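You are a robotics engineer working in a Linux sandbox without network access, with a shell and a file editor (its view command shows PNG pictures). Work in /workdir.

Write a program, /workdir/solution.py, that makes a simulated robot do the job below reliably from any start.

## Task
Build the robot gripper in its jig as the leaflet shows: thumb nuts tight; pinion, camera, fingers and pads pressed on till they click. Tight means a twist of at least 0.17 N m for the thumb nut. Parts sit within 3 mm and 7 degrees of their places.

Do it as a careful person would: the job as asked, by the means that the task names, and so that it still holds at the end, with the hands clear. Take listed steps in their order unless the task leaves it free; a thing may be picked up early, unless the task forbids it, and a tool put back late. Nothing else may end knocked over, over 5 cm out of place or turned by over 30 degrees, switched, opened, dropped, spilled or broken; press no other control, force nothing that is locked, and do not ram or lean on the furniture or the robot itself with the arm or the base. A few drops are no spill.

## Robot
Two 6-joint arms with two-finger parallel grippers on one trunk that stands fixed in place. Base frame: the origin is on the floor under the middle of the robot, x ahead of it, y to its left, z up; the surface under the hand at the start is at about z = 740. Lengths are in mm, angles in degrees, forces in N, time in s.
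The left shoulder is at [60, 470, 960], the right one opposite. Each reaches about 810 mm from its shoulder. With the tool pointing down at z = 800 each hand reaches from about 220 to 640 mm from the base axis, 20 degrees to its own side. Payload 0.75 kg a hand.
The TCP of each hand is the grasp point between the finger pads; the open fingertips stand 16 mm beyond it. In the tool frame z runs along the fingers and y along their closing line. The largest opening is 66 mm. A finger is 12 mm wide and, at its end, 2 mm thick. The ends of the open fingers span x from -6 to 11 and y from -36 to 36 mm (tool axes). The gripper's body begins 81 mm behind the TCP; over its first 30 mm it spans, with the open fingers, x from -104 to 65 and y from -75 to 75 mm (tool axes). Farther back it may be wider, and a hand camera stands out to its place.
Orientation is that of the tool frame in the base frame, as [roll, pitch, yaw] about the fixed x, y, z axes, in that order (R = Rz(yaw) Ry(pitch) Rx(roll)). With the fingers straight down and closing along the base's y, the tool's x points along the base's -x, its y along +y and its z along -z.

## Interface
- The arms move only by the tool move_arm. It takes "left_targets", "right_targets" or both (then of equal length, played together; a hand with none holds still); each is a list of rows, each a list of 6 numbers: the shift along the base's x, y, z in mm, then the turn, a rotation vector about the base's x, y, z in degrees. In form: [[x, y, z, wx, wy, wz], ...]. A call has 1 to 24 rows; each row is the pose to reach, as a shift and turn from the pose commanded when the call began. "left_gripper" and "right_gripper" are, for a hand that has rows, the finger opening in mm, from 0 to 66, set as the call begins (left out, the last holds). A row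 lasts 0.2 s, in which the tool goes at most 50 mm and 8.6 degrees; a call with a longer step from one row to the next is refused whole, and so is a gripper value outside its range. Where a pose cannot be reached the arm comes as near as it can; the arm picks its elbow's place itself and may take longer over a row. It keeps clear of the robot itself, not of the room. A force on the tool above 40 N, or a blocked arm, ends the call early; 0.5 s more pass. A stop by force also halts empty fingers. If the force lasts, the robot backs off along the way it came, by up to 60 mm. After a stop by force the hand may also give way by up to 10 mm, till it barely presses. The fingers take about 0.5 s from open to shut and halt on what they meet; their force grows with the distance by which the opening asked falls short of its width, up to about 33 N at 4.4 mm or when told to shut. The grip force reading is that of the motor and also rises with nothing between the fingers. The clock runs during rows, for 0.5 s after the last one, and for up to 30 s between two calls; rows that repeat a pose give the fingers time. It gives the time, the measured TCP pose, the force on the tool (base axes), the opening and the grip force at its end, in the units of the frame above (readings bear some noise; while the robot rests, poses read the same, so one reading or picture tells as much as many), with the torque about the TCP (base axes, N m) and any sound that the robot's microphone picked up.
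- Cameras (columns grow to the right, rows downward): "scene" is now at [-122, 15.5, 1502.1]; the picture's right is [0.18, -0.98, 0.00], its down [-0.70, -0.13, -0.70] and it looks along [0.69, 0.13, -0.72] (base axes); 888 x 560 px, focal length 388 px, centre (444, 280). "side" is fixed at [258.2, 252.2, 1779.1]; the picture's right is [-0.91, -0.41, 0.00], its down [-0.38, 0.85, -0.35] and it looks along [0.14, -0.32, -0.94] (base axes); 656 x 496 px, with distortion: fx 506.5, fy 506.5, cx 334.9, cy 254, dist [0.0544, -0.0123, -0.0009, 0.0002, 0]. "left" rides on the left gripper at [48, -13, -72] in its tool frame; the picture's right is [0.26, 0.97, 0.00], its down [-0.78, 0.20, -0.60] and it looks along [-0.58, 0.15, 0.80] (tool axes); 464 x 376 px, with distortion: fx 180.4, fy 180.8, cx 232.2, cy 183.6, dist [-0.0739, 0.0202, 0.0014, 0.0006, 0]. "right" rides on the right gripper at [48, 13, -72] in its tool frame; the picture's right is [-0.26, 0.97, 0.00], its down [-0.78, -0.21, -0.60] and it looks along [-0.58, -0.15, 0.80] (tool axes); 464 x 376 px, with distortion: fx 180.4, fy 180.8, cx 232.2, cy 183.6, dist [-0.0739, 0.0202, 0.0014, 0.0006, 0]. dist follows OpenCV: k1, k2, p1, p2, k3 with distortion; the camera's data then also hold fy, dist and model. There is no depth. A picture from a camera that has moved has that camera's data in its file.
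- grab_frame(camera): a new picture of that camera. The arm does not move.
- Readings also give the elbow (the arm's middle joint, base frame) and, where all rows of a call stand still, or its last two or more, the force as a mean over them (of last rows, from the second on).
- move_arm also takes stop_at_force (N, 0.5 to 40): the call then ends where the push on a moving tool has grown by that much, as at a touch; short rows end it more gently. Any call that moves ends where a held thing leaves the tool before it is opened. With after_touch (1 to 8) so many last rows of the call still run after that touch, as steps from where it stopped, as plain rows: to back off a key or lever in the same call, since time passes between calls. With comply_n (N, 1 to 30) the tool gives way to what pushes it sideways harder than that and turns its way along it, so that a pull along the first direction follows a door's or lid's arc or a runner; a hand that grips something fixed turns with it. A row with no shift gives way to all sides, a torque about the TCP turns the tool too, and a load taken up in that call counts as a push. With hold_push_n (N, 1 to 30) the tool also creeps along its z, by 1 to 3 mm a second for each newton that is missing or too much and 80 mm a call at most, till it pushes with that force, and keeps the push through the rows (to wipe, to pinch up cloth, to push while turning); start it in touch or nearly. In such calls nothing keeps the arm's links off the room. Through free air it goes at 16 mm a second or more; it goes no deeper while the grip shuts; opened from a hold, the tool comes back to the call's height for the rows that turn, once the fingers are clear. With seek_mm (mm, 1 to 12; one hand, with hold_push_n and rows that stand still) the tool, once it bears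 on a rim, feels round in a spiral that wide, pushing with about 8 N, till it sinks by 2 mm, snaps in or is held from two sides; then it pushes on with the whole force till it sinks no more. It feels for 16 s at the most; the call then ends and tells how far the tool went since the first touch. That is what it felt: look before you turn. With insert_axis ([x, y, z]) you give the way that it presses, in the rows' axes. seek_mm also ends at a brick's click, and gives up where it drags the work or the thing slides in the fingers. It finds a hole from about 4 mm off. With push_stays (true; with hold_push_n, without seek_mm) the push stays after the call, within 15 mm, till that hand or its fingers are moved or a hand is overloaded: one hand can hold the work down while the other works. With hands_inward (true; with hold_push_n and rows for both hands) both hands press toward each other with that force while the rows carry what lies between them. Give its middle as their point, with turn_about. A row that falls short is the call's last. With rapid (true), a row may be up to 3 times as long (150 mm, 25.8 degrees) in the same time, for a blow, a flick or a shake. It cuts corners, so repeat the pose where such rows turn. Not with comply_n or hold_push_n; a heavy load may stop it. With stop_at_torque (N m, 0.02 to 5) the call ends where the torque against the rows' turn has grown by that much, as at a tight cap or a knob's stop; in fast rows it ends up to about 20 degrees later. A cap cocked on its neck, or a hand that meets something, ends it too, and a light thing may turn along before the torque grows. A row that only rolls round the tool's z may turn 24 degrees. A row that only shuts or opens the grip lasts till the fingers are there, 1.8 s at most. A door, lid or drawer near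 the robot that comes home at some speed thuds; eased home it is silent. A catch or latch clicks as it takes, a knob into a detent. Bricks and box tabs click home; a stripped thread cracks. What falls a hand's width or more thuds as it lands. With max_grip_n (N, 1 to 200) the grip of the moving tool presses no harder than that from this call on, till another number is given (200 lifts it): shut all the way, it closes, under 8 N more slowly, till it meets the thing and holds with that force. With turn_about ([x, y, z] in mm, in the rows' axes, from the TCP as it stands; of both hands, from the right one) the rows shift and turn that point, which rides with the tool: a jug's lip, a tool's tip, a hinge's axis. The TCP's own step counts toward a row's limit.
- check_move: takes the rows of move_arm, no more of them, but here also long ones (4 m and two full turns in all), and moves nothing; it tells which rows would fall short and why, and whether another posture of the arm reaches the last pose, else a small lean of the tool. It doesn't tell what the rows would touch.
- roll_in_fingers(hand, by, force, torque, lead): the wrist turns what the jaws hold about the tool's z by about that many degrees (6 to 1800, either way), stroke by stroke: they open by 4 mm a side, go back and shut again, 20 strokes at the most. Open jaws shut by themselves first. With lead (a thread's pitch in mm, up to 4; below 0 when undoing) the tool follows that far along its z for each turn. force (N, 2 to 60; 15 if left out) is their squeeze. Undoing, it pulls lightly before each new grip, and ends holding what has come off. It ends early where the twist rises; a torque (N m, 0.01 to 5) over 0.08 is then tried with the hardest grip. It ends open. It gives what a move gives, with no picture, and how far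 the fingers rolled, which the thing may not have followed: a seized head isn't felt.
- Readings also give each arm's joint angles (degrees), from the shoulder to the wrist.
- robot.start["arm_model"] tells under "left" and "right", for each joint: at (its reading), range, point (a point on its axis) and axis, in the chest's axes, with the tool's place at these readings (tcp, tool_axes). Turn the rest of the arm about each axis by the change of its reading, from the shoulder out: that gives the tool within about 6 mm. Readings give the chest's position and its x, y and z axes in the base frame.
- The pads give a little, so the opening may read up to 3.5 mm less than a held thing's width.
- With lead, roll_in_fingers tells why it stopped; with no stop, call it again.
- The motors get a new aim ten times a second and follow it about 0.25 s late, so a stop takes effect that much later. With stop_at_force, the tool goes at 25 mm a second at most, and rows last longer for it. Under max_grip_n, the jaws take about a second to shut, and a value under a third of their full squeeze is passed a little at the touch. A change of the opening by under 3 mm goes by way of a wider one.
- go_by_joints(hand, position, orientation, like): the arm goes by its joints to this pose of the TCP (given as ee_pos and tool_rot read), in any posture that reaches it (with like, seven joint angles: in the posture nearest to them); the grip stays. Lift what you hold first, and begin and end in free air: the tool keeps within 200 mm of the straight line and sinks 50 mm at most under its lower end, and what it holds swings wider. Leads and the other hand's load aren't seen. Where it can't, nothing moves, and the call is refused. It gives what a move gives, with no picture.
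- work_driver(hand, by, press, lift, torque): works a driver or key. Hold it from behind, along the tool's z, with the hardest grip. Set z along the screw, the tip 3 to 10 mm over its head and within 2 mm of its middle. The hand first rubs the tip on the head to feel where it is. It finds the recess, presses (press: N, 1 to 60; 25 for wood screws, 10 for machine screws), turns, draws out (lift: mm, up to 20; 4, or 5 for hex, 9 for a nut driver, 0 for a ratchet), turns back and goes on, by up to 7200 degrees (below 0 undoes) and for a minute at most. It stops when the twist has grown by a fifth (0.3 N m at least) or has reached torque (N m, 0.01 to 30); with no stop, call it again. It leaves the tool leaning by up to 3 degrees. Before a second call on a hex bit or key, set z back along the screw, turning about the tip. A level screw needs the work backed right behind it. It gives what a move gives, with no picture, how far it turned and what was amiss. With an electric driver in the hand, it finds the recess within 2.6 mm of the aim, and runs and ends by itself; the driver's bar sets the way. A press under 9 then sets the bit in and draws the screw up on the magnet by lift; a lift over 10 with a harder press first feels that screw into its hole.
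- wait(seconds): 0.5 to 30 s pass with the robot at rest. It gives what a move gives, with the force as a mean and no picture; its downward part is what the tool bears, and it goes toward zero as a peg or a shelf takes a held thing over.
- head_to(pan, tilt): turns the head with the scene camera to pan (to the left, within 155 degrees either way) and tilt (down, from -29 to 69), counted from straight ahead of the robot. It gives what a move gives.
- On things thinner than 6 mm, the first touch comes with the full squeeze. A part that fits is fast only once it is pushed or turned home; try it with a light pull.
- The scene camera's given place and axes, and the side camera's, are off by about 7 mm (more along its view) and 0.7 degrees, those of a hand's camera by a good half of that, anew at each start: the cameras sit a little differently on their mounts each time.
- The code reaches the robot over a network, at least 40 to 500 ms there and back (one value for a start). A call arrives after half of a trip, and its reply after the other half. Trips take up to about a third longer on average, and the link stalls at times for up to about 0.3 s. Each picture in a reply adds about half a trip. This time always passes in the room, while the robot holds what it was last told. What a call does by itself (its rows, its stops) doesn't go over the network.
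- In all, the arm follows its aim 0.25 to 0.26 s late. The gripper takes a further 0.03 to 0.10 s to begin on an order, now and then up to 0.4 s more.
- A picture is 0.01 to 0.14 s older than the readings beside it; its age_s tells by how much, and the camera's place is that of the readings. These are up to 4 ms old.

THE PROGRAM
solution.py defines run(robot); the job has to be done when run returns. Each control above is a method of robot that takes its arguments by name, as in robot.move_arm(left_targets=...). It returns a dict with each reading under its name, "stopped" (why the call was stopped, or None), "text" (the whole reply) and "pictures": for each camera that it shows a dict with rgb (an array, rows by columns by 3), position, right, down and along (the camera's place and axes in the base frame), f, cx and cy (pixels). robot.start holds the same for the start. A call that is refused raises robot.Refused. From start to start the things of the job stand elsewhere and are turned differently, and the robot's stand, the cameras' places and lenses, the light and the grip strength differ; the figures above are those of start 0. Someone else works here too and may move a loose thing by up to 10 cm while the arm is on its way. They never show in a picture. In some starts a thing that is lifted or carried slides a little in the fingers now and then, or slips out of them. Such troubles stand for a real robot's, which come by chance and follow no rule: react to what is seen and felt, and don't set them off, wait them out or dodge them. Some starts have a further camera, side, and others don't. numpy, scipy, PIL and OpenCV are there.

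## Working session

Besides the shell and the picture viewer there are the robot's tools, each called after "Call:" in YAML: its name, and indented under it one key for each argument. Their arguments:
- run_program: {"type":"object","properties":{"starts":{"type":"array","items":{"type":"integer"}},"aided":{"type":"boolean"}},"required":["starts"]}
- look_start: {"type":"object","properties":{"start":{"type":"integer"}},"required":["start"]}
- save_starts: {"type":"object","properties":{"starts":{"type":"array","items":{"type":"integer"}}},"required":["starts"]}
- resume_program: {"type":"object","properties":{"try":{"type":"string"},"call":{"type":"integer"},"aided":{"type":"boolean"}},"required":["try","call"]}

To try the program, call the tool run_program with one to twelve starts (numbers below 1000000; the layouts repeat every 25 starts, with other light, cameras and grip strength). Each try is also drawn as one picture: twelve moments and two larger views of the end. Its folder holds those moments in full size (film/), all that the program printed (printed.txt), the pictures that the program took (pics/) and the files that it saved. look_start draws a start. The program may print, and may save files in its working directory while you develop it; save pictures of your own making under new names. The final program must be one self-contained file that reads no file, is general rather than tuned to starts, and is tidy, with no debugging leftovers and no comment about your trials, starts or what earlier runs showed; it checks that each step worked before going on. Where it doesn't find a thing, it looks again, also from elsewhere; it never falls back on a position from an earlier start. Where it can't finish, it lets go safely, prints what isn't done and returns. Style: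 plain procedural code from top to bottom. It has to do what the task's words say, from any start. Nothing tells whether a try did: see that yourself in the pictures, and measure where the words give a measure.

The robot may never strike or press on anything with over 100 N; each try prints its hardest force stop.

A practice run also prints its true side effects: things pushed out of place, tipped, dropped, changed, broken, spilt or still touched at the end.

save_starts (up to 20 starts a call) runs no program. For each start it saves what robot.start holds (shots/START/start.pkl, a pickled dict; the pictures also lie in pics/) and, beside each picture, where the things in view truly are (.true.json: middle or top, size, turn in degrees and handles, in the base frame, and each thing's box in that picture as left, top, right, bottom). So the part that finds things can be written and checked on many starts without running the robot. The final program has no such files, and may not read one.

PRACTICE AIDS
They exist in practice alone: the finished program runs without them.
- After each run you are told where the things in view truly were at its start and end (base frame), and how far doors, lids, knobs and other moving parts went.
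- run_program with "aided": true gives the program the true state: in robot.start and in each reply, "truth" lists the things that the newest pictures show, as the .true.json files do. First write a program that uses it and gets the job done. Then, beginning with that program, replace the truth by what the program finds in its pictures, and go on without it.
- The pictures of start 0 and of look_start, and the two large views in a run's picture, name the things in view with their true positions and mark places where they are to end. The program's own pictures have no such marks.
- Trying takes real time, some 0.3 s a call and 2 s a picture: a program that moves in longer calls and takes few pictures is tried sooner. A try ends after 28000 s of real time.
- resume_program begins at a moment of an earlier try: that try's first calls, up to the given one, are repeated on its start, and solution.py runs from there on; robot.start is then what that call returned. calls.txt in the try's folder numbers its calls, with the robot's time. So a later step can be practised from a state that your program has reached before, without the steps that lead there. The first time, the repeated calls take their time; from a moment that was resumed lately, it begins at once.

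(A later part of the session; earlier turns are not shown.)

```bash
cd /workdir && cat dev/src/e_arms.py dev/src/f_look.py dev/src/g_find.py
```

```text
# ---------------------------------------------------------------- moving the arms
#
# A joint sags under the arm's weight and sticks within a band about its aim, so each aim is
# set off by that much from the angle that is wanted. A push is asked for by a further offset.

SAG = np.array([0, 0.15, 0.15, 1.4, 0.5, 0])
BAND = np.array([0.17, 0.8, 0.42, 0.05, 0.17, 0.17])
STIFFNESS = np.array([43, 105, 200, 78, 37, 10]) * DEG
MOUNTS = {"left": frame((48.6, -12.8, -73.5), turn(-31.2, -24.0, 72.4)),
          "right": frame((48.6, 12.8, -73.5), turn(-25.7, -33.4, 100.8))}
TIP = np.array([3.3, 0, 15.8])


def read_pose(hand):
    rotation = Rotation.from_euler("xyz", world.reply[hand + "_tool_rot"], degrees=True)
    return frame(world.reply[hand + "_ee_pos"], rotation.as_matrix())


def sharpened(hand, q, T):
    """Joint angles near q that agree with the finer reading of the tool's pose."""
    rough = chain(hand, q)[0]
    J = jacobian(hand, q, rough[:3, 3])
    return q + np.linalg.solve(J.T @ J + np.eye(6), J.T @ offset(rough, T))


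def read_joints(hand):
    return sharpened(hand, np.delete(world.reply[hand + "_joint angles"], 2) * JOINT_SIGNS[hand], read_pose(hand))


def add_arm(hand):
    q = read_joints(hand)
    arm = Record(hand=hand, side=np.sign(SHOULDERS[hand][1]), q=q, torques=weight_torques(hand, q), errors=np.zeros(15),
                 slot=new_slot(ARM_ERRORS), aim=q, aim_lost=True, opening=66.0, held=None,
                 mount=inverse(read_pose(hand)) @ make_view(world.reply["pictures"][hand]).T)
    world.arms.append(arm)
    arm.tool = add_body("hand", arm, np.eye(4), DRIFT)
    arm.palm = add_body(hand + " palm", arm.tool, np.eye(4), np.zeros(6))
    arm.camera = add_body("camera", arm.tool, MOUNTS[hand], [3.2, 3.2, 3.8, 0.4, 0.4, 0.4])
    arm.tool.shape, arm.tool.halo, arm.palm.halo = fingers_shape(66), 0.6, 3.0


def other_arm(arm):
    return world.arms[arm is world.arms[0]]


def take_reply(reply):
    world.reply = reply
    world.heard += reply["text"]
    for arm in world.arms:
        q = read_joints(arm.hand)
        moved = offset(chain(arm.hand, arm.q)[0], chain(arm.hand, q)[0])
        stray(arm.tool, np.eye(4), DRIFT, 0.999 * np.exp(-np.linalg.norm(moved / [250, 250, 250, 50, 50, 50])))
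        arm.q, arm.torques, arm.opening = q, weight_torques(arm.hand, q), reply[arm.hand + "_opening"]
        arm.tool.shape = fingers_shape(max(round(arm.opening), 0))
    refresh()


def reset_aim(arm):
    """Sets the commanded pose anew, to one that keeps the arm where it is."""
    q = aim_for(arm, arm.q, 0).clip(*AIM_RANGE)
    T = chain(arm.hand, q)[0]
    try:
        take_reply(world.robot.go_by_joints(
            hand=arm.hand, position=T[:3, 3].tolist(), like=np.insert(q * JOINT_SIGNS[arm.hand], 2, 0).tolist(),
            orientation=Rotation.from_matrix(T[:3, :3]).as_euler("xyz", degrees=True).tolist()))
        arm.aim, arm.aim_lost = q, bool(world.reply["stopped"])
    except world.robot.Refused:
        log('  RESET REFUSED')
        arm.aim_lost = True


def check_loads():
    for arm in world.arms:
        if arm.held and (abs(arm.opening - arm.width) > 4.2 or "left the tool" in world.reply["text"]):
            part, arm.held = arm.held, None
            suppose(part, world.table, standing(*part.T[:2, 3], TABLE, yaw_of(part.T)), np.zeros(6))
            raise Trouble(f"the {part.kind} slipped out")


def drive(arm, aims, opening=None, rest=0, pace=1.0, **options):
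    """Takes the arm's aim through a list of joint angles; tells whether it went all the way."""
    if arm.aim_lost:
        reset_aim(arm)
    path = [arm.aim]
    for aim in aims:
        start, aim = path[-1], np.clip(aim, *AIM_RANGE)
        rates = [jacobian(arm.hand, q, chain(arm.hand, q)[1][3]) @ (aim - start) for q in np.linspace(start, aim, 5)]
        rows = max((np.linalg.norm(np.reshape(rates, (-1, 2, 3)), axis=2) / [46, 8]).max(), abs(aim - start).max() / 14)
        count = int(rows / pace) + 1
        path += list(np.linspace(start, aim, count + 1)[1:])
    path = path[1:] + path[-1:] * rest
    if opening is not None:
        options[arm.hand + "_gripper"] = float(np.clip(opening, 0, 66))
    for first in range(0, len(path), 24):
        begin = chain(arm.hand, arm.aim)[0]
        options[arm.hand + "_targets"] = [offset(begin, chain(arm.hand, q)[0]).tolist() for q in path[first:first + 24]]
        take_reply(world.robot.move_arm(**options))
        short = bool(world.reply["stopped"]) or "out of reach" in world.reply["text"]
        arm.aim, arm.aim_lost = arm.q if short else path[first:first + 24][-1], short or arm.aim_lost
        other_arm(arm).aim_lost |= bool(world.reply["stopped"])
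        check_loads()
        if short:
            return False
    return True


def joints_for(arm, T):
    """The joint readings at which the tool truly has a pose, or each of many."""
    q = solve_joints(arm.hand, T @ inverse(arm.tool.local), LINKS + arm.errors[12:])
    return q - arm.errors[:6] - arm.errors[6:12] * (weight_torques(arm.hand, q) if q.ndim == 1 else arm.torques)


def joints_near(arm, T, q):
    return q + wrap(joints_for(arm, T) - q)


def pose_at(arm, q):
    return chain(arm.hand, true_joints(arm, q, arm.torques), LINKS + arm.errors[12:])[0] @ arm.tool.local


def aim_for(arm, q, way):
    """The aim that brings the joints to q when they arrive moving that way (-1 to 1)."""
    return q - weight_torques(arm.hand, q) * SAG + BAND * way


def aim_at(arm, T, near):
    return near + wrap(solve_joints(arm.hand, T) - near)


def aims_through(arm, stations):
    """The aims that take the joints through a list of angles in free air."""
    aims, last, way = [], arm.q, None
    for q in stations:
        before, way = way, np.clip((q - last) / 0.04, -1, 1)
        if before is None or abs(way - before) @ BAND > 0.5:
            aims.append(aim_for(arm, last, 0.8 * way))
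        aims.append(aim_for(arm, q, way))
        last = q

    # A turn of under half a degree is ignored unless it comes by way of a larger one.
    before, after = (chain(arm.hand, aim)[0] for aim in aims[-2:])
    if np.linalg.norm(offset(before, after)[3:]) < 0.6:
        turned = aim_at(arm, frame(before[:3, 3], after[:3, :3]), aims[-1])
        aims[-2:-1] = [turned - [0, 0, 0, 0, 0, np.copysign(1.1, way[5])], turned]
    return aims


def go(arm, stations, opening=None, rest=2, pace=1.0):
    """Takes the joints through a list of angles. After a halt that no obstacle caused, it goes on from there."""
    for _ in range(3):
        if drive(arm, aims_through(arm, stations), opening, rest, pace):
            return
        if world.reply["stopped"] and "left the tool" not in world.reply["text"]:
            break
        stations = stations[max(np.argmin([abs(q - arm.q).max() for q in stations]) - 1, 0):]
    raise Trouble(f"the {arm.hand} arm was stopped on its way")


def glide(arm, poses, opening=None, rest=2, pace=0.3):
    """Takes the tool through poses close by."""
    go(arm, [joints_near(arm, T, arm.q) for T in poses], opening, rest, pace)


def sink(arm, step, further=0.0):
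    """Goes on down by a step, mending small errors on the way. The aim does not turn, as every turn adds scatter."""
    T, places, axes = chain(arm.hand, arm.q)
    outward = np.cross(axes[1], UP)
    slack = (arm.q[0] - arm.aim[0] + BAND[0] * np.clip(step @ axes[1] / 0.3, -1, 1)) * DEG
    sideways = step @ axes[1] + slack * (apply(T, TIP) - places[0]) @ outward
    limit = abs(step[2]) / 6
    shift = sideways * axes[1] + np.clip(step @ outward, -limit, limit) * outward + step[2] * UP
    T = nudged(chain(arm.hand, arm.aim)[0], np.r_[shift, 0, 0, 0])
    aims = [aim_at(arm, raised(T, -depth), arm.aim) for depth in np.arange(0, further + 0.1, 1.25)]
    if not drive(arm, aims, rest=1, pace=0.1):
        raise Trouble(f"the {arm.hand} arm was stopped in a small step")


def push_offset(arm, point, force):
    """The offset of the aims at which a point on the tool bears down with a force."""
    return jacobian(arm.hand, arm.q, point)[2] * -force / 1000 / DEG / STIFFNESS


def relax(arm):
    """Takes a hard push out of the aims. A light one stays, so that the hand does not spring back."""
    still = aim_for(arm, arm.q, 0)
    aim = arm.aim.clip(still - BAND, still + BAND)
    if distance(chain(arm.hand, aim)[0], chain(arm.hand, arm.aim)[0]) > 5:
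        drive(arm, [aim + push_offset(arm, arm.tool.T[:3, 3], 0.5)], rest=1, pace=0.6)


def grip(arm, opening, squeeze=200.0):
    for _ in range(2):
        if drive(arm, [arm.aim], opening, rest=3, max_grip_n=squeeze):
            break


def leaning(heading, lean, roll=0.0):
    """The tool's axes when its fingers point down and by lean toward a heading."""
    return about(2, heading) @ about(1, -np.asarray(lean)) @ np.diag([-1.0, 1, -1]) @ about(2, roll)


def heading_to(arm, point):
    return np.arctan2(point[1] - SHOULDERS[arm.hand][1], point[0] - SHOULDERS[arm.hand][0]) / DEG


def within_limits(q):
    return ((q > JOINT_LOW) & (q < JOINT_HIGH)).all(-1)


def parking(arm):
    return frame((330, 400 * arm.side, 980), leaning(-15 * arm.side, 10))


# ---------------------------------------------------------------- looking

def snap(arm):
    reply = world.robot.grab_frame(camera=arm.hand)
    view = make_view(reply["pictures"][arm.hand])
    world.heard += reply["text"]
    arm.q = sharpened(arm.hand, arm.q, view.T @ inverse(arm.mount))
    refresh()
    view.camera, view.T = arm.camera, arm.camera.T
    return view


def in_the_way(view, body):
    """The bodies that may hide a part of this one."""
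    bodies = [other for other in solid_bodies() if other is not body
              and not (other.kind.endswith("palm") and other.parent is view.camera.parent)] + [body]
    towards = np.array([apply(other.T, other.shape.middle) for other in bodies]) - view.T[:3, 3]
    away, radius = np.linalg.norm(towards, axis=1), np.array([other.shape.radius + 3 for other in bodies])
    half = np.where(radius < away, np.arcsin(np.minimum(radius / away, 1)), np.pi)
    apart = np.arccos(np.clip(unit(towards) @ unit(towards[-1]), -1, 1))
    return list(itertools.compress(bodies, (apart < half + half[-1]) & (away - radius < away[-1] + radius[-1])))


def evidence(view, body, line, reach):
    """What the edges near an outline say of the body's pose: information, pull, and how well they fit."""
    found, clear = find_edges(view, line, reach)
    J = np.c_[np.einsum("nij,nj->ni", lever(line.points, PIVOT, line.slopes), line.normal), line.contour]
    near = 1 / (1 + (found / max(reach / 3.5, 0.5)) ** 2)
    weight = clear * near ** 1.5 * np.minimum(line.length, 6) / 3 / max(reach / 5, 0.4) ** 2
    A, g = J.T @ (J * weight[:, None]), J.T @ (weight * found)

    # Blur makes an outline look a little wider or narrower, and no model is exact.
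    width = A[:6, 6] / (A[6, 6] + 1 / 0.25 ** 2)
    A, g = A[:6, :6] - np.outer(width, A[6, :6]), g[:6] - width * g[6]
    middle = body.T @ frame(body.shape.middle)
    flaw = np.c_[own_twists(middle) * np.repeat([0.08, 0.2 / body.shape.radius / DEG], 3),
                 np.r_[middle[:3, 3] - view.T[:3, 3], 0, 0, 0] * 0.15 / body.shape.radius]
    soften = np.linalg.inv(np.eye(6) + A @ flaw @ flaw.T)
    share = line.length * np.where(line.contour, 1.0, 0.5)
    return soften @ A, soften @ g, np.sqrt(clear) * (abs(found) < 1.0) @ share / share.sum()


def in_sight(view, body):
    """A body's outline in a picture, if enough of it shows."""
    if in_picture(view, project(view, apply(body.T, body.shape.corners))[0]).any():
        line = outline(view, body, in_the_way(view, body))
        if line.length.sum() > 25:
            return line
    return None


def joined(lines):
    """Several outlines as one, in which the short ones count for more than their length."""
    line = Record(**{key: np.concatenate([vars(line)[key] for line in lines]) for key in vars(lines[0])})
    line.length = np.concatenate([line.length / np.sqrt(line.length.sum()) for line in lines])
    return line


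def observe(view, body, least=0.45, company=()):
    """Finds a body near where it is expected, with others that go with it, and takes that in if it fits. Returns the fit."""
    view.T = view.camera.T
    lines = {other: line for other in (body, *company) if (line := in_sight(view, other))}
    if not lines:
        return None
    memory, step, line = remember(), np.zeros(len(world.cov)), joined(list(lines.values()))
    H = body.J - view.camera.J
    S = H @ world.cov @ H.T + 1e-8 * np.eye(6)
    J = np.einsum("nij,nj->ni", lever(line.points, PIVOT, line.slopes), line.normal)
    if np.sqrt(np.mean(dot(J @ S, J))) > 1.2:
        wanted = inverse(view.T) @ search(view, line, np.linalg.cholesky(S) * 1.3) @ body.T
        for _ in range(3):
            motion = view.camera.T @ wanted @ inverse(body.T)
            step += world.cov @ H.T @ np.linalg.solve(S + 1e-3 * np.eye(6), offset(frame(PIVOT), motion @ frame(PIVOT)))
            correct(memory, step)
    for reach in (4, 3, 2, 1.5):
        view.T = view.camera.T
        lines = {other: outline(view, other, in_the_way(view, other), line.index if reach in (3, 1.5) else None)
                 for other, line in lines.items()}
        lines = {other: line for other, line in lines.items() if line.length.sum() > 20}
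        if not lines:
            fit = 0.0
            break
        blocks, pulls, fits = zip(*[evidence(view, other, line, reach) for other, line in lines.items()])
        fit = np.average(fits, weights=[np.sqrt(line.length.sum()) for line in lines.values()])
        trusted = np.repeat(np.array(fits) >= (0.4 if company and reach < 3 else 0), 6)
        A, g = block_diag(*blocks) * trusted, np.concatenate(pulls) * trusted
        H = np.vstack([other.J - view.camera.J for other in lines])
        gain = world.cov @ H.T @ np.linalg.inv(np.eye(len(H)) + A @ H @ world.cov @ H.T)
        step = gain @ (g + A @ H @ step)
        correct(memory, step)
    if fit >= least:
        world.cov = world.cov - gain @ A @ (H @ world.cov)
        world.cov = (world.cov + world.cov.T) / 2
    else:
        correct(memory, 0 * step)
    view.T = view.camera.T
    return fit


# ---------------------------------------------------------------- finding parts by colour and shape

def tints(view):
    """Each pixel's red against green and green against blue, and its brightness, as logarithms."""
    red, green, blue = np.log(view.soft + 8).transpose(2, 0, 1)
    return np.dstack([red - green, green - blue]), green


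def table_tint(view):
    pixels = np.mgrid[5:view.rgb.shape[1]:8, 5:view.rgb.shape[0]:8].reshape(2, -1).T
    spots = on_level(view, pixels, TABLE)
    shown = on_table(spots, 50) & unhidden(view, spots, solid_bodies())
    return np.median(tints(view)[0][pixels[shown, 1], pixels[shown, 0]], 0)


def on_table(points, margin=0.0):
    ahead, aside, _ = (points - world.jig.T[:3, 3]).T
    return (ahead > margin - 330) & (ahead < 300 - margin) & (abs(aside) < 610 - margin)


def colours(view):
    """For each stuff, the pixels that may show it."""
    if view.colours is None:
        tint, light = tints(view)
        u, w = (tint - view.camera.tint).transpose(2, 0, 1)
        hue, strength = np.arctan2(w, u) / DEG, np.hypot(u, w)
        warmth = cv2.GaussianBlur(u + w, (0, 0), 0.9)
        table = ((abs(warmth) < 0.05) & (strength < 0.15)) * np.exp(light - 5) + 1e-4
        dark = light < cv2.blur(light * table, (51, 51)) / cv2.blur(table, (51, 51)) - 0.52
        found = {name: (hue > low) & (hue < high) & (strength > least) for name, low, high, least in (
            ("red", -15, 24, 0.33), ("orange", 24, 58, 0.38), ("brass", 60, 100, 0.36),
            ("green", 105, 175, 0.2), ("blue", -165, -100, 0.2))}
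        vivid = cv2.dilate((strength > 0.33).astype(np.uint8), np.ones((5, 5))) > 0
        pale = (warmth > 0.065) & ~vivid & ~dark
        bores = dark & (cv2.blur(pale.astype(np.float32), (15, 15)) > 0.3)
        view.colours = dict(found, yellow=found["brass"], black=dark & (strength < 0.3) & ~found["green"],
                            white=pale, steel=pale | bores)
    return view.colours


def stuffs_of(kind):
    return {solid[0] for solid in shape_of(kind).solids}


def colour_mask(view, kind):
    return np.any([colours(view)[stuff] for stuff in stuffs_of(kind)], 0).astype(np.uint8)


def paint(view, shape, T, canvas=None, corner=(0, 0)):
    """Fills the pixels that a shape covers. Of steel only the top counts, as its sides mirror the table."""
    canvas = np.zeros(view.rgb.shape[:2], np.uint8) if canvas is None else canvas
    points = apply(T, shape.probes)
    if shape.solids[0][0] == "steel":
        points[:, 2] = np.maximum(points[:, 2], points[shape.members[0], 2].max() - 2)
    pixels = np.rint((project(view, points)[0] - corner) * 8).astype(np.int32)
    for members in shape.members:
        cv2.fillConvexPoly(canvas, cv2.convexHull(pixels[members]), 1, cv2.LINE_8, 3)
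    return canvas


def grown(mask, pixels):
    return cv2.dilate(mask, cv2.getStructuringElement(cv2.MORPH_ELLIPSE, (2 * pixels + 1,) * 2))


def keep_view(view):
    """Ties a picture to the camera's present pose, and notes which pixels show neither the robot nor the leaflet."""
    covered = None
    for body in solid_bodies():
        if body.shape.solids[0][0] in ("robot", "paper") and body.parent is not view.camera.parent:
            if project(view, apply(body.T, body.shape.middle))[1] > 20:
                covered = paint(view, body.shape, body.T, covered)
    view.open = 1 - grown(covered, 3)
    view.camera = Record(T=view.T, J=0, parent=world.table, tint=view.camera.tint)
    return view


def overlap(view, kind, T):
    """How well a part at a pose fills a patch of its colour, from 0 to 1, and how many of its pixels show."""
    shape = shape_of(kind)
    pixels, depth = project(view, apply(T, shape.corners))
    if in_picture(view, pixels).mean() < 0.6 or depth.min() < 20:
        return 0.0, 0
    (left, top), (right, bottom) = np.maximum(pixels.min(0) - 6, 0).astype(int), (pixels.max(0) + 7).astype(int)
    window = np.s_[top:bottom, left:right]
    mask, shown = colour_mask(view, kind)[window], view.open[window]
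    whole = paint(view, shape, T, np.zeros_like(mask), (left, top))
    inside, around = whole & shown, (grown(whole, 3) - grown(whole, 1)) & shown
    if inside.sum() < 0.6 * whole.sum() or not around.any():
        return 0.0, 0
    return mask[inside > 0].mean() * (1 - mask[around > 0].mean()), int(inside.sum())


def floor_under(view, pixel):
    """The height of the table or of the work where a pixel looks."""
    eye, spot = view.T[:3, 3], on_level(view, pixel, TABLE)
    share = min(cast(body.shape, body.T, eye, spot)[0][0] for body in solid_bodies() if body.built)
    return eye[2] + min(share, 1) * (TABLE - eye[2])


def guesses_in(view, kind, rests):
    """Poses at which a part would cover one of the patches of its colour."""
    shape, mask = shape_of(kind), colour_mask(view, kind) & view.open
    _, _, stats, centres = cv2.connectedComponentsWithStats(cv2.morphologyEx(mask, cv2.MORPH_CLOSE, np.ones((2, 2))))
    for area, centre, rest in ((a, c, r) for a, c in zip(stats[1:, 4], centres[1:] - 0.5) if a > 20 for r in rests):
        floor = floor_under(view, centre)
        level = floor + apply(rest, shape.middle)[2]
        spot = on_level(view, centre, level)[0]
        if not on_table(spot) or np.linalg.norm(spot - view.T[:3, 3]) > 420:
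            continue
        if not 0.2 < area / (paint(view, shape, standing(*spot[:2], floor) @ rest).sum() + 1) < 2.5:
            continue
        tried = []
        for yaw in range(0, max(SYMMETRY.get(kind, 360), 1) if abs(rest[2, 2]) > 0.99 else 360, 15):
            T = standing(*spot[:2], floor, yaw) @ rest
            for _ in range(2):
                moments = cv2.moments(paint(view, shape, T) & view.open, True)
                if moments["m00"]:
                    T[:3, 3] += spot - on_level(view, np.array([moments["m10"], moments["m01"]]) / moments["m00"], level)[0]
            tried.append((overlap(view, kind, T)[0], T))
        scores = np.array([score for score, _ in tried])
        peaks = (scores >= np.roll(scores, 1)) & (scores >= np.roll(scores, -1)) & (scores > max(scores.max() - 0.1, 0.25))
        yield from sorted(itertools.compress(tried, peaks), key=lambda guess: -guess[0])[:4]


def apart(kind, A, B):
    """The distance and the angle between two poses of a part, leaving out turns that make no difference."""
    period, middle = SYMMETRY.get(kind, 360), shape_of(kind).middle
    between = inverse(A) @ B
    return np.linalg.norm(apply(between, middle) - middle), np.hypot(tilt_of(between), period and wrap(yaw_of(between), period))


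def try_guess(views, part, T):
    """Fits a part to the pictures that show it best, from a guess; gives a score from 0 to 1."""
    views = sorted((view for view in views if overlap(view, part.kind, T)[1]), key=lambda view: -overlap(view, part.kind, T)[1])[:4]
    up = abs(T[2, :3])
    sideways = np.maximum(np.ptp(part.shape.corners, axis=0) / 14, 2.5)
    suppose(part, world.table, T, np.r_[sideways * (1 - up) + 0.7 * up, (0.3 if up[2] > 0.99 else 3) + 5 * up])
    fits = []
    for view in views:
        fits.append(observe(view, part, 0.25) or 0.0)
        loosen(part, [0.7, 0.7, 0.3, 0.1, 0.1, 0.5])
    scores, weights = np.array([overlap(view, part.kind, part.T) for view in views]).reshape(-1, 2).T
    weights = np.sqrt(weights)
    if len(views) > 2:
        weights[np.argmin(scores + fits)] *= 0.2
    return (scores + fits) @ weights / (2 * weights.sum() + 0.3 * weights.max(initial=1))


def spin_mask(part):
    """Leaves out the turn of a round part about its own axis."""
    return np.array([1, 1, 1, 1, 1, SYMMETRY.get(part.kind) != 0])


def lies_still(part, T):
    """Notes that a part rests at about this pose: flat on the table, if it is near that."""
    rests = [rest @ standing(0, 0, 0, yaw) for rest in rests_of(part.kind) for yaw in range(0, 360, SYMMETRY.get(part.kind, 360) or 2)]
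    rest = max(rests, key=lambda rest: rest[2, :3] @ T[2, :3])
    if abs(T[2, 3] - rest[2, 3] - TABLE) < 4 and rest[2, :3] @ T[2, :3] > 0.99:
        T = standing(*apply(T, part.shape.middle)[:2], TABLE, yaw_of(T @ inverse(rest))) @ rest
    up = abs(T[2, :3])
    suppose(part, world.table, T, np.r_[2 - 1.8 * up, 0.2 + 2 * up] * spin_mask(part))


def identify(views, parts, fallen=False):
    """Looks for parts in kept pictures, and marks those that it finds as known."""
    found = []
    for part in parts:
        part.known = False
    for kind, part in {part.kind: part for part in parts}.items():
        rests, tried = rests_of(kind)[:None if fallen else 1], []
        for _, T in sorted((guess for view in views for guess in guesses_in(view, kind, rests)), key=lambda guess: -guess[0]):
            fresh = all(np.any(np.array(apart(kind, T, old)) > [8, 20]) for old in tried)
            if fresh and len(tried) < (40 if fallen else 14) and has_room(part, T):
                tried.append(T)
                found.append((try_guess(views, part, T) - 0.04 * (T[2, 2] < 0.9), kind, part.T))
    for score, kind, T in sorted(found, key=lambda item: -item[0]):
        part = next((part for part in parts if part.kind == kind and not part.known), None)
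        if part and score > 0.52 and has_room(part, T):
            part.known, part.score = True, score
            lies_still(part, T)
    return found


def has_room(part, T):
    others = [body for body in solid_bodies() if body is not part and body.shape.solids[0][0] != "robot"]
    return clearance(part.shape, T, others, 0) > -2.5 and not any(
        gaps(body.shape, apply(inverse(body.T) @ T, [part.shape.middle])).min() < 0 for body in others)
```

```bash
cd /workdir && cat dev/src/h_plan.py
```

```text
# ---------------------------------------------------------------- room for the hands

def limbs(arm, q, opening):
    """An arm's forearm, palm, fingers and load at some joint angles."""
    T, (_, places, axes) = pose_at(arm, q), chain(arm.hand, true_joints(arm, q, arm.torques))
    forearm = frame(places[2], np.c_[np.cross(axes[2], axes[3]), axes[2], axes[3]])
    pieces = [(shape_of("forearm"), forearm), (arm.palm.shape, T), (fingers_shape(round(max(opening, 0))), T)]
    pieces += [(arm.held.shape, T @ arm.held.local)] if arm.held else []
    return [Record(shape=shape, T=pose, halo=0.6) for shape, pose in pieces]


def gap_between(some, others, cap):
    return min(clearance(body.shape, body.T, others, cap) for body in some)


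def limbs_of_other(arm):
    other = other_arm(arm)
    return limbs(other, other.q, other.opening)


def obstacles(arm):
    """All that this arm's hand must keep clear of, but the table."""
    return [body for body in solid_bodies() if body not in (arm.tool, arm.palm, arm.held)] + [world.trunk]


def things_around(part):
    return [body for body in (world.jig, world.housing, world.leaflet, *world.parts) if body.known and body is not part]


def bottom_of(shape, T):
    return (shape.corners @ T[2, :3]).min() + T[2, 3]


def top_of(shape, T):
    return (shape.corners @ T[2, :3]).max() + T[2, 3]


def hand_room(arm, T, opening, bodies, cap):
    """The gap around a hand at a pose; its palm counts as a little larger than it is."""
    palm = min(clearance(arm.palm.shape, T, bodies, cap + 5), bottom_of(arm.palm.shape, T) - TABLE) - 5
    return min(palm, clearance(fingers_shape(round(opening)), T, bodies, cap))


def between(start, end):
    return np.linspace(start, end, int((abs(end - start) / [2.5, 2.5, 3, 7, 7, 14]).max()) + 2)


def way_is_clear(arm, start, end, opening, margin):
    bodies = obstacles(arm)
    for q in between(start, end):
        hand = limbs(arm, q, opening)[1:] + limbs(arm, q, arm.opening)[2:3]
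        if min(gap_between(hand, bodies, margin), *(bottom_of(limb.shape, limb.T) - TABLE for limb in hand)) < margin:
            return False
    return True


def passes_other_arm(arm, stations, opening, margin):
    """Whether a way keeps off the other arm. Near its ends it may come as close as these do."""
    others, way = limbs_of_other(arm), np.vstack([between(*leg) for leg in zip(stations, stations[1:])])
    room = np.array([gap_between(limbs(arm, q, max(opening, arm.opening)), others, margin) for q in way])
    steps = np.arange(len(way))
    return (room >= np.minimum(np.minimum(room[0] + steps, room[-1] + steps[::-1]) - 4, margin)).all()


def travel(arm, T, opening=None, rest=2):
    """Takes the tool to a pose: up, over by the lowest way that is clear, and down."""
    ends, goal, width = (arm.tool.T, T), joints_for(arm, T), arm.opening if opening is None else opening
    for margin, level in itertools.product((14, 6), np.arange(min(end[2, 3] for end in ends), TABLE + 340, 25)):
        start, end = (joints_near(arm, raised(pose, max(level - pose[2, 3], 0)), q).clip(*WAY_RANGE)
                      for pose, q in zip(ends, (arm.q, goal)))
        if way_is_clear(arm, start, end, width, margin) and passes_other_arm(arm, [arm.q, start, end, goal], width, margin + 14):
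            if level > ends[0][2, 3] + 3:
                go(arm, [start], rest=0, pace=0.6)
            return go(arm, [end] + [goal] * int(level > T[2, 3]), opening, rest, 0.8)
    raise NoWay(f"the {arm.hand} arm has no clear way")


def park(arm):
    """Takes a hand out of the way. If the other hand is empty and hems it in, that one goes first."""
    try:
        if distance(arm.tool.T, parking(arm)) > 40:
            travel(arm, parking(arm), rest=0)
    except NoWay:
        if other_arm(arm).held:
            raise
        for mover in (other_arm(arm), arm):
            travel(mover, parking(mover), rest=0)


def go_to_look(arm, T):
    """Takes an empty hand to a viewpoint, by way of its parking place if need be; tells whether it got there."""
    for detour in (False, True) * (T is not None):
        with contextlib.suppress(NoWay):
            if detour:
                park(arm)
            travel(arm, T, 66)
            return True
        log('  DETOUR', detour)
    return False


def strain(arm, poses):
    """How ill each of many tool poses suits an arm; infinite for those out of its reach."""
    q = joints_for(arm, poses)
    _, shoulder, elbow, forearm, wrist, roll = np.moveaxis(q, -1, 0)
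    beyond = [(shoulder - 57) / 6, (50 - elbow) / 14, (40 - elbow) / 2.5, (abs(forearm) - 145) / 20, (30 - wrist) / 12,
              (wrist - 105) / 12, (abs(roll) - 145) / 20, np.arccos(np.clip(-poses[..., 2, 2], -1, 1)) / DEG / 40]
    heel = poses @ np.array([(-106, y, z, 1) for y in (-22, 22) for z in (-95, -117)] + [(-23, y, -90, 1) for y in (-70, 70)]).T
    on_trunk = ((heel[..., 0, :] < 200) & (heel[..., 2, :] < 855)).any(-1)
    return np.where(within_limits(q) & ~on_trunk, np.square(np.maximum(beyond, 0)).sum(0), np.inf)


def frames(positions, rotations):
    poses = np.tile(np.eye(4), (len(positions), 1, 1))
    poses[:, :3, :3], poses[:, :3, 3] = rotations, positions
    return poses


def viewpoint(arm, points, spared, other_eyes, shunned=(), elevation=35):
    """A tool pose from which the hand's camera sees some points well, across the lines of sight of some other eyes."""
    middle, bodies, others = points.mean(0), obstacles(arm) + list(shunned), limbs_of_other(arm) + list(shunned)
    heading, lean, roll, away = np.array(list(itertools.product(
        range(0, 360, 15), (0, 15, 30, 42, 54, 66), (0, 45, -45, 90, -90, 180), (50, 70, 100, 140)))).T
    R = leaning(heading, lean, roll)
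    poses = frames(middle - R[:, :, 0] * 12 - R[:, :, 2] * away[:, None], R)
    cameras = poses @ arm.camera.local
    eyes = cameras[:, :3, 3]
    seen = (points - eyes[:, None]) @ cameras[:, :3, :3]
    sight = unit(eyes - middle)
    cost = 0.1 * strain(arm, poses) + away / 50 + ((np.arcsin(sight[:, 2]) / DEG - elevation) / 20) ** 2
    cost += abs(joints_for(arm, poses) - arm.q).max(1) / 250
    cost += 8 * (abs(seen[..., :2]) > seen[..., 2:] * [1.15, 0.9]).any(2).mean(1)
    cost += sum(3 * (sight @ unit(eye - middle)) ** 2 for eye in other_eyes)
    for outermost in ((3, -34, 16, 1), (3, 34, 16, 1), (0, -70, -81, 1), (0, 70, -81, 1)):
        spots = (poses @ outermost)[:, :3]
        cost[spots[:, 2] < TABLE + 28] = np.inf
        for body in bodies:
            near = np.isfinite(cost) & (np.linalg.norm(spots - apply(body.T, body.shape.middle), axis=1) < body.shape.radius + 24)
            cost[near] += np.where(gaps(body.shape, apply(inverse(body.T), spots[near])).min(1) < 24, np.inf, 0)
    screens, order = [body for body in bodies if body not in spared], np.argsort(cost)[:min(np.isfinite(cost).sum(), 200)]
    for k in order:
        fingers = Record(shape=fingers_shape(66), T=poses[k], halo=0.6)
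        cost[k] += 4 * (1 - unhidden(Record(T=cameras[k]), points, screens + [fingers]).mean())
    for k in order[np.argsort(cost[order])]:
        if all(hand_room(arm, T, 66, bodies, 16) >= 16 and gap_between(limbs(arm, joints_for(arm, T), 66), others, 20) >= 20
               for T in (raised(poses[k], up) for up in (-4, 30, 70, 110))):
            return poses[k]
    return None


# ---------------------------------------------------------------- choosing grips
#
# A hand can only reach the jig with its fingers leaning. Where no one grip suits both the place
# of a part and its seat, the part is set down on the table and gripped anew, by either hand.

# Where the fingertips take a part: how far along its x, how far ahead and how high they are, the heading
# along which the jaws lie, the part's width there, and a drawback. Makeshift grips only bring it nearer.
MAKESHIFT = 4
SITES = {"battery": [(0, 0, 27, 90, 18, 0), (0, 0, 27, 0, 32, 0), (0, 0, 33.5, 90, 18, 9)],
         "controller": [(0, 0, 27, 90, 14, 0), (0, 0, 27, 0, 38, 0), (0, 0, 33.5, 90, 14, 9)],
         "servo": [(0, 0, 27, 0, 20, 0), (0, 0, 27, 90, 40, 0), (0, 0, 33.5, 90, 40, 9)],
         "deck": [(0, 0, 2.5, 0, 58, 0), (-30, 0, 2.5, 0, 58, 2)],
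         "cover": [(0, 0, 1.2, 0, 58, 0), (-30, 0, 1.2, 0, 58, 3)] + [(0, 2, 6.6, way, 6, 4) for way in range(40, 141, 25)],
         "pinion": [(0, 0, 3, 0, 17, 0), (0, 3, 6, 0, 17, 4)],
         "roller": [(0, 2, 4.5, 0, 12, 0), (0, 3, 6.5, 0, 12, 4)],
         "spacer": [(0, 0, 4, 0, 16, 0), (0, 3, 7.5, 0, 16, 4)],
         "camera": [(0, 0, 4, 0, 24, 0), (0, 3, 8.5, 0, 24, 2), (0, 3, 14.4, 0, 15, 4)],
         "nut": [(0, 0, 13, 0, 24, 0), (0, 3, 16.5, 0, 24, 2)],
         "rack": [(0, 0, 18, way, 10, 0) for way in (0, 90)] + [(0, 2, 26, way, 10, 4) for way in (0, 90)],
         "finger": [(0, 0, 6, 0, 22, 0), (0, 0, 6, 90, 22, 0), (-1, 0, 22, 0, 21, 0),
                    (-4.7, 0, 49, 0, 16, 4), (-4.7, 0, 49, 90, 8, 4)],
         "pad": [(0, 0, 10, 0, 24, 0), (0, 0, 10, 90, 16, 0), (0, 1, 18, 0, 24, 2), (0, 1, 18, 90, 16, 2),
                 (0, 2, 13, 22, 26, 6), (0, 2, 13, 45, 26, 6), (0, 2, 13, 135, 26, 6), (0, 2, 13, 158, 26, 6)]}


@functools.cache
def grips_of(kind, upright):
    """Tool poses in a part's own frame, the width that each spans, and their drawbacks."""
    most, grips = 60 if upright else 176, []
    for (x, ahead, z, heading, width, drawback), lean, roll in itertools.product(
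            SITES[kind.split()[-1]], range(0 if kind in SYMMETRY else -most, most + 1, 4 if upright else 8), (0, 180)):
        R = leaning(heading, lean, roll)
        deeper = np.interp(abs(lean), [56, 80, 100, 124], [0, 2.5, 2.5, 0])
        tip = about(2, heading) @ [ahead * np.sign(lean), 0, z + 4.9 * abs(R[2, 0])] + [x, 0, 0]
        grips.append((frame(tip - R @ (TIP - deeper * UP), R), width, drawback))
    return [np.array(column) for column in zip(*grips)]


def stances(kind, T, step):
    """The poses that are the same as T for this part; a round part is turned by steps."""
    period = SYMMETRY.get(kind, 360)
    if period == 0 and abs(T[2, 2]) < 0.9:
        T, period = T @ standing(0, 0, 0, np.arctan2(T[2, 1], T[2, 0]) / DEG), 180
    return [T @ standing(0, 0, 0, yaw) for yaw in range(0, 360, period or step)]


def free_spots(part):
    """Places on the table with room around them."""
    taken = np.vstack([apply(body.T, body.shape.probes[::3])[:, :2] for body in [world.jig, *world.parts]
                       if body.known and body is not part])
    spots = np.mgrid[300:580:20, -400:401:20].reshape(2, -1).T
    room = np.array([np.linalg.norm(taken - spot, axis=1).min() for spot in spots])
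    chosen = []
    for k in np.argsort(abs(spots[:, 0] - 420) / 20 - room.clip(0, 75)):
        if room[k] > 35 and all(np.linalg.norm(spots[k] - spot) > 70 for spot in chosen):
            chosen.append(spots[k])
    return chosen


def opening_at(arm, part, T, width):
    """The widest useful opening with which the hand can come down on a part, and the room that is left then."""
    choices = []
    for spare in (12, 8, 5):
        room = min(hand_room(arm, raised(T, up), min(width + spare, 66), things_around(part), 8) for up in (0, 15, 35))
        choices.append((room - (12 - spare) / 4, min(width + spare, 66)))
        if room > 3:
            break
    return max(choices)[::-1]


def shortfall(arm, part, T, width):
    """How far above a part's seat the hand has to let go of it, and the room that it has there."""
    bodies = things_around(part)
    for short in [THREAD] if part.seat.fixing == "screw" else np.arange(0, part.seat.drop + 0.1, 1.5):
        room = min(hand_room(arm, raised(T, short + up), min(width + 4, 66), bodies, 2) for up in (0, 10, 25))
        if room > 1:
            break
    return short, room


def crowding(arm, part, pose, T, width, group, daring=0.0):
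    """What it costs that things are in the way of a grip at a part's place (group 0), its seat (1) or on the table."""
    if group == 1:
        short, room = shortfall(arm, part, T, width)
        return 0.2 * short + 4 * max(1 - room, 0) ** 2 if room > -1.5 else np.inf
    if group > 1 and clearance(part.shape, pose, things_around(part), 12) < 12:
        return np.inf
    fingers = fingers_shape(width + 5)
    if bottom_of(fingers, T) < TABLE + 0.3 or clearance(fingers, T, things_around(part), 1) < 0:
        return np.inf
    room = opening_at(arm, part, T, width)[1]
    return (8 - room) ** 2 / 12 + 6 * max(-room, 0) if room > -1 - daring else np.inf


def cheapest_route(cost, groups, goals):
    """The hops (arm, pose taken at, grip, pose left at) that lead from group 0 to one of some others."""
    firsts = np.flatnonzero(np.diff(groups, prepend=-1))
    left = np.where(np.isin(groups, goals), 0, np.inf).astype(np.float32)
    for _ in range(5):
        leaving = cost + left[:, None]
        taking = cost + leaving.min(1, keepdims=True) + 3
        before, left = left, np.minimum(left, np.minimum.reduceat(taking.min((0, 2)), firsts)[groups])
        if left[0] == before[0] < np.inf:
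            break
    route, group = [], 0
    while group not in goals and left[0] < np.inf:
        members = np.flatnonzero(groups == group)
        arm, member, hold = np.unravel_index(taking[:, members].argmin(), taking[:, members].shape)
        route.append((arm, members[member], hold, leaving[arm, :, hold].argmin()))
        group = groups[route[-1][3]]
    return route


def plan_hop(part, whim, away_from=None):
    """The first hop of the best way to bring a part to its seat, or away from another; whim leads to new and bolder ways."""
    upright = tilt_of(part.T) < 20
    holds, widths, drawbacks = grips_of(part.kind, upright)
    firm, drawbacks = drawbacks < MAKESHIFT, drawbacks + whim * RANDOM.random(len(holds))
    places = [part.T, seat_pose(part)]
    for spot, rest in itertools.product(free_spots(part)[:24 if upright else 10], rests_of(part.kind)[:1 if upright else None]):
        period = max(SYMMETRY.get(part.kind, 360), 1) if abs(rest[2, 2]) > 0.99 else 360
        places += [standing(*spot, TABLE, yaw) @ rest for yaw in range(0, period, 15 if upright else 30)]
    groups, poses = map(np.array, zip(*[(k, T) for k, place in enumerate(places)
                                        for T in stances(part.kind, place, 3 if whim and k == 0 else 10)]))
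    least_steep = 0.48, 0.54, 0.54 if whim else 0.65
    cost = np.full((2, len(poses), len(holds)), np.inf, np.float32)
    for k, (group, pose) in enumerate(zip(groups, poses)):
        tools = pose @ holds
        level = (abs(tools[:, 2, 1]) < (0.1 if group else 0.35)) & (-tools[:, 2, 2] > least_steep[min(group, 2)])
        level &= firm | (group != 1)
        for side, arm in enumerate(world.arms):
            cost[side, k, level] = strain(arm, tools[level]) + drawbacks[level] + distance(pose, part.T) / 400
            if group == 1:
                for height, weight in ((part.seat.mouth + 15, 1.5), (-13, 0.1)):
                    cost[side, k, level] += weight * strain(arm, raised(pose, height) @ holds[level])
            if group == 1 and part.seat.fixing == "screw":
                turned = pose @ standing(0, 0, 0, -60) @ holds[level]
                wraps = abs(joints_for(arm, turned) - joints_for(arm, tools[level])).max(1, initial=0) > 170
                cost[side, k, level] += np.where(wraps, np.inf, strain(arm, turned))
    checked, goals = set(), [k for k, T in enumerate(places) if k > 1 and distance(T, away_from.T) > 170] if away_from else [1]
    while route := cheapest_route(cost, groups, goals):
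        entries = {(side, k, hold) for side, start, hold, end in route for k in (start, end)} - checked
        if not entries:
            side, start, hold, end = route[0]
            spin = inverse(poses[end]) @ places[groups[end]]
            return Record(arm=world.arms[side], start=poses[start] @ spin, hold=inverse(spin) @ holds[hold], width=widths[hold],
                          goal=places[groups[end]], last=groups[end] == 1)
        for side, k, hold in entries:
            cost[side, k, hold] += crowding(world.arms[side], part, poses[k], poses[k] @ holds[hold], widths[hold], groups[k],
                                            min(2 * whim, 6))
        checked |= entries
    raise NoGrip(f"no grip brings the {part.kind} to its place")


# ---------------------------------------------------------------- the leaflet's steps
#
# Each part in its order: the part that guides it; its x, y, z and turn on that one; how high above
# this seat it meets its guide; how far it may slide down by itself; and how it is made fast.

STEPS = [("battery", "housing", (-50, 0, 4.5, 0), 31.5, 12, None),
         ("controller", "housing", (34, 0, 4.5, 0), 31.5, 12, None),
         ("servo", "housing", (-10, 0, 4.5, 0), 31.5, 12, None),
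         ("deck", "housing", (0, 0, 36.6, 0), 43, 3, None),
         ("pinion", "servo", (10, 0, 44.4, 0), 10.5, 0, "click"),
         ("blue rack", "deck", (-37.9, 0, 11.5, 180), 4.8, 0, None),
         ("orange rack", "deck", (37.9, 0, 11.5, 0), 4.8, 0, None),
         ("spacer", "housing", (-72, 0, 48.2, 0), 31.4, 6, None),
         ("spacer", "housing", (72, 0, 48.2, 0), 31.4, 6, None),
         ("roller", "deck", (0, 23.95, 11.5, 0), 10.5, 6, None),
         ("roller", "deck", (0, -23.6, 11.5, 0), 10.5, 6, None),
         ("cover", "housing", (0, 0, 61.2, 0), 19.2, 0, None),
         ("palm camera", "cover", (0, 0, 7, 0), 7.9, 0, "click"),
         ("thumb nut", "housing", (-72, 0, 68.5, 0), 11.1, 0, "screw"),
         ("thumb nut", "housing", (72, 0, 68.5, 0), 11.1, 0, "screw"),
         ("blue finger", "blue rack", (0, 0, 21, 0), 11.5, 0, "click"),
         ("orange finger", "orange rack", (0, 0, 21, 0), 11.5, 0, "click"),
         ("blue pad", "blue finger", (-4.7, 0, 40, 0), 19.2, 0, "click"),
         ("orange pad", "orange finger", (-4.7, 0, 40, 0), 19.2, 0, "click")]
PLATES = ("deck", "cover")
THREAD = 6.2


def seat_pose(part):
    return part.seat.base.T @ part.seat.local


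def over_seat(part, height):
    return seat_pose(part) @ frame(height * UP)


def height_of(part):
    return (inverse(seat_pose(part)) @ part.T)[2, 3]


def lift_of(part):
    """How far the highest side of a part is above its seat."""
    return (apply(inverse(seat_pose(part)) @ part.T, part.shape.corners) - part.shape.corners)[:, 2].max()


def rack_under(part):
    """The rack on which a part rides, if any."""
    while part is not world.housing and not part.kind.endswith("rack"):
        part = part.seat.base
    return None if part is world.housing else part


def place_of(part):
    return part.T if part is world.housing else place_of(part.seat.base) @ part.seat.local


def rack_error(part):
    """How far a part that rides on a rack has to go along the housing to be in its place."""
    return (place_of(part) - part.T)[:3, 3] @ world.housing.T[:3, 0] if rack_under(part) else 0.0
```

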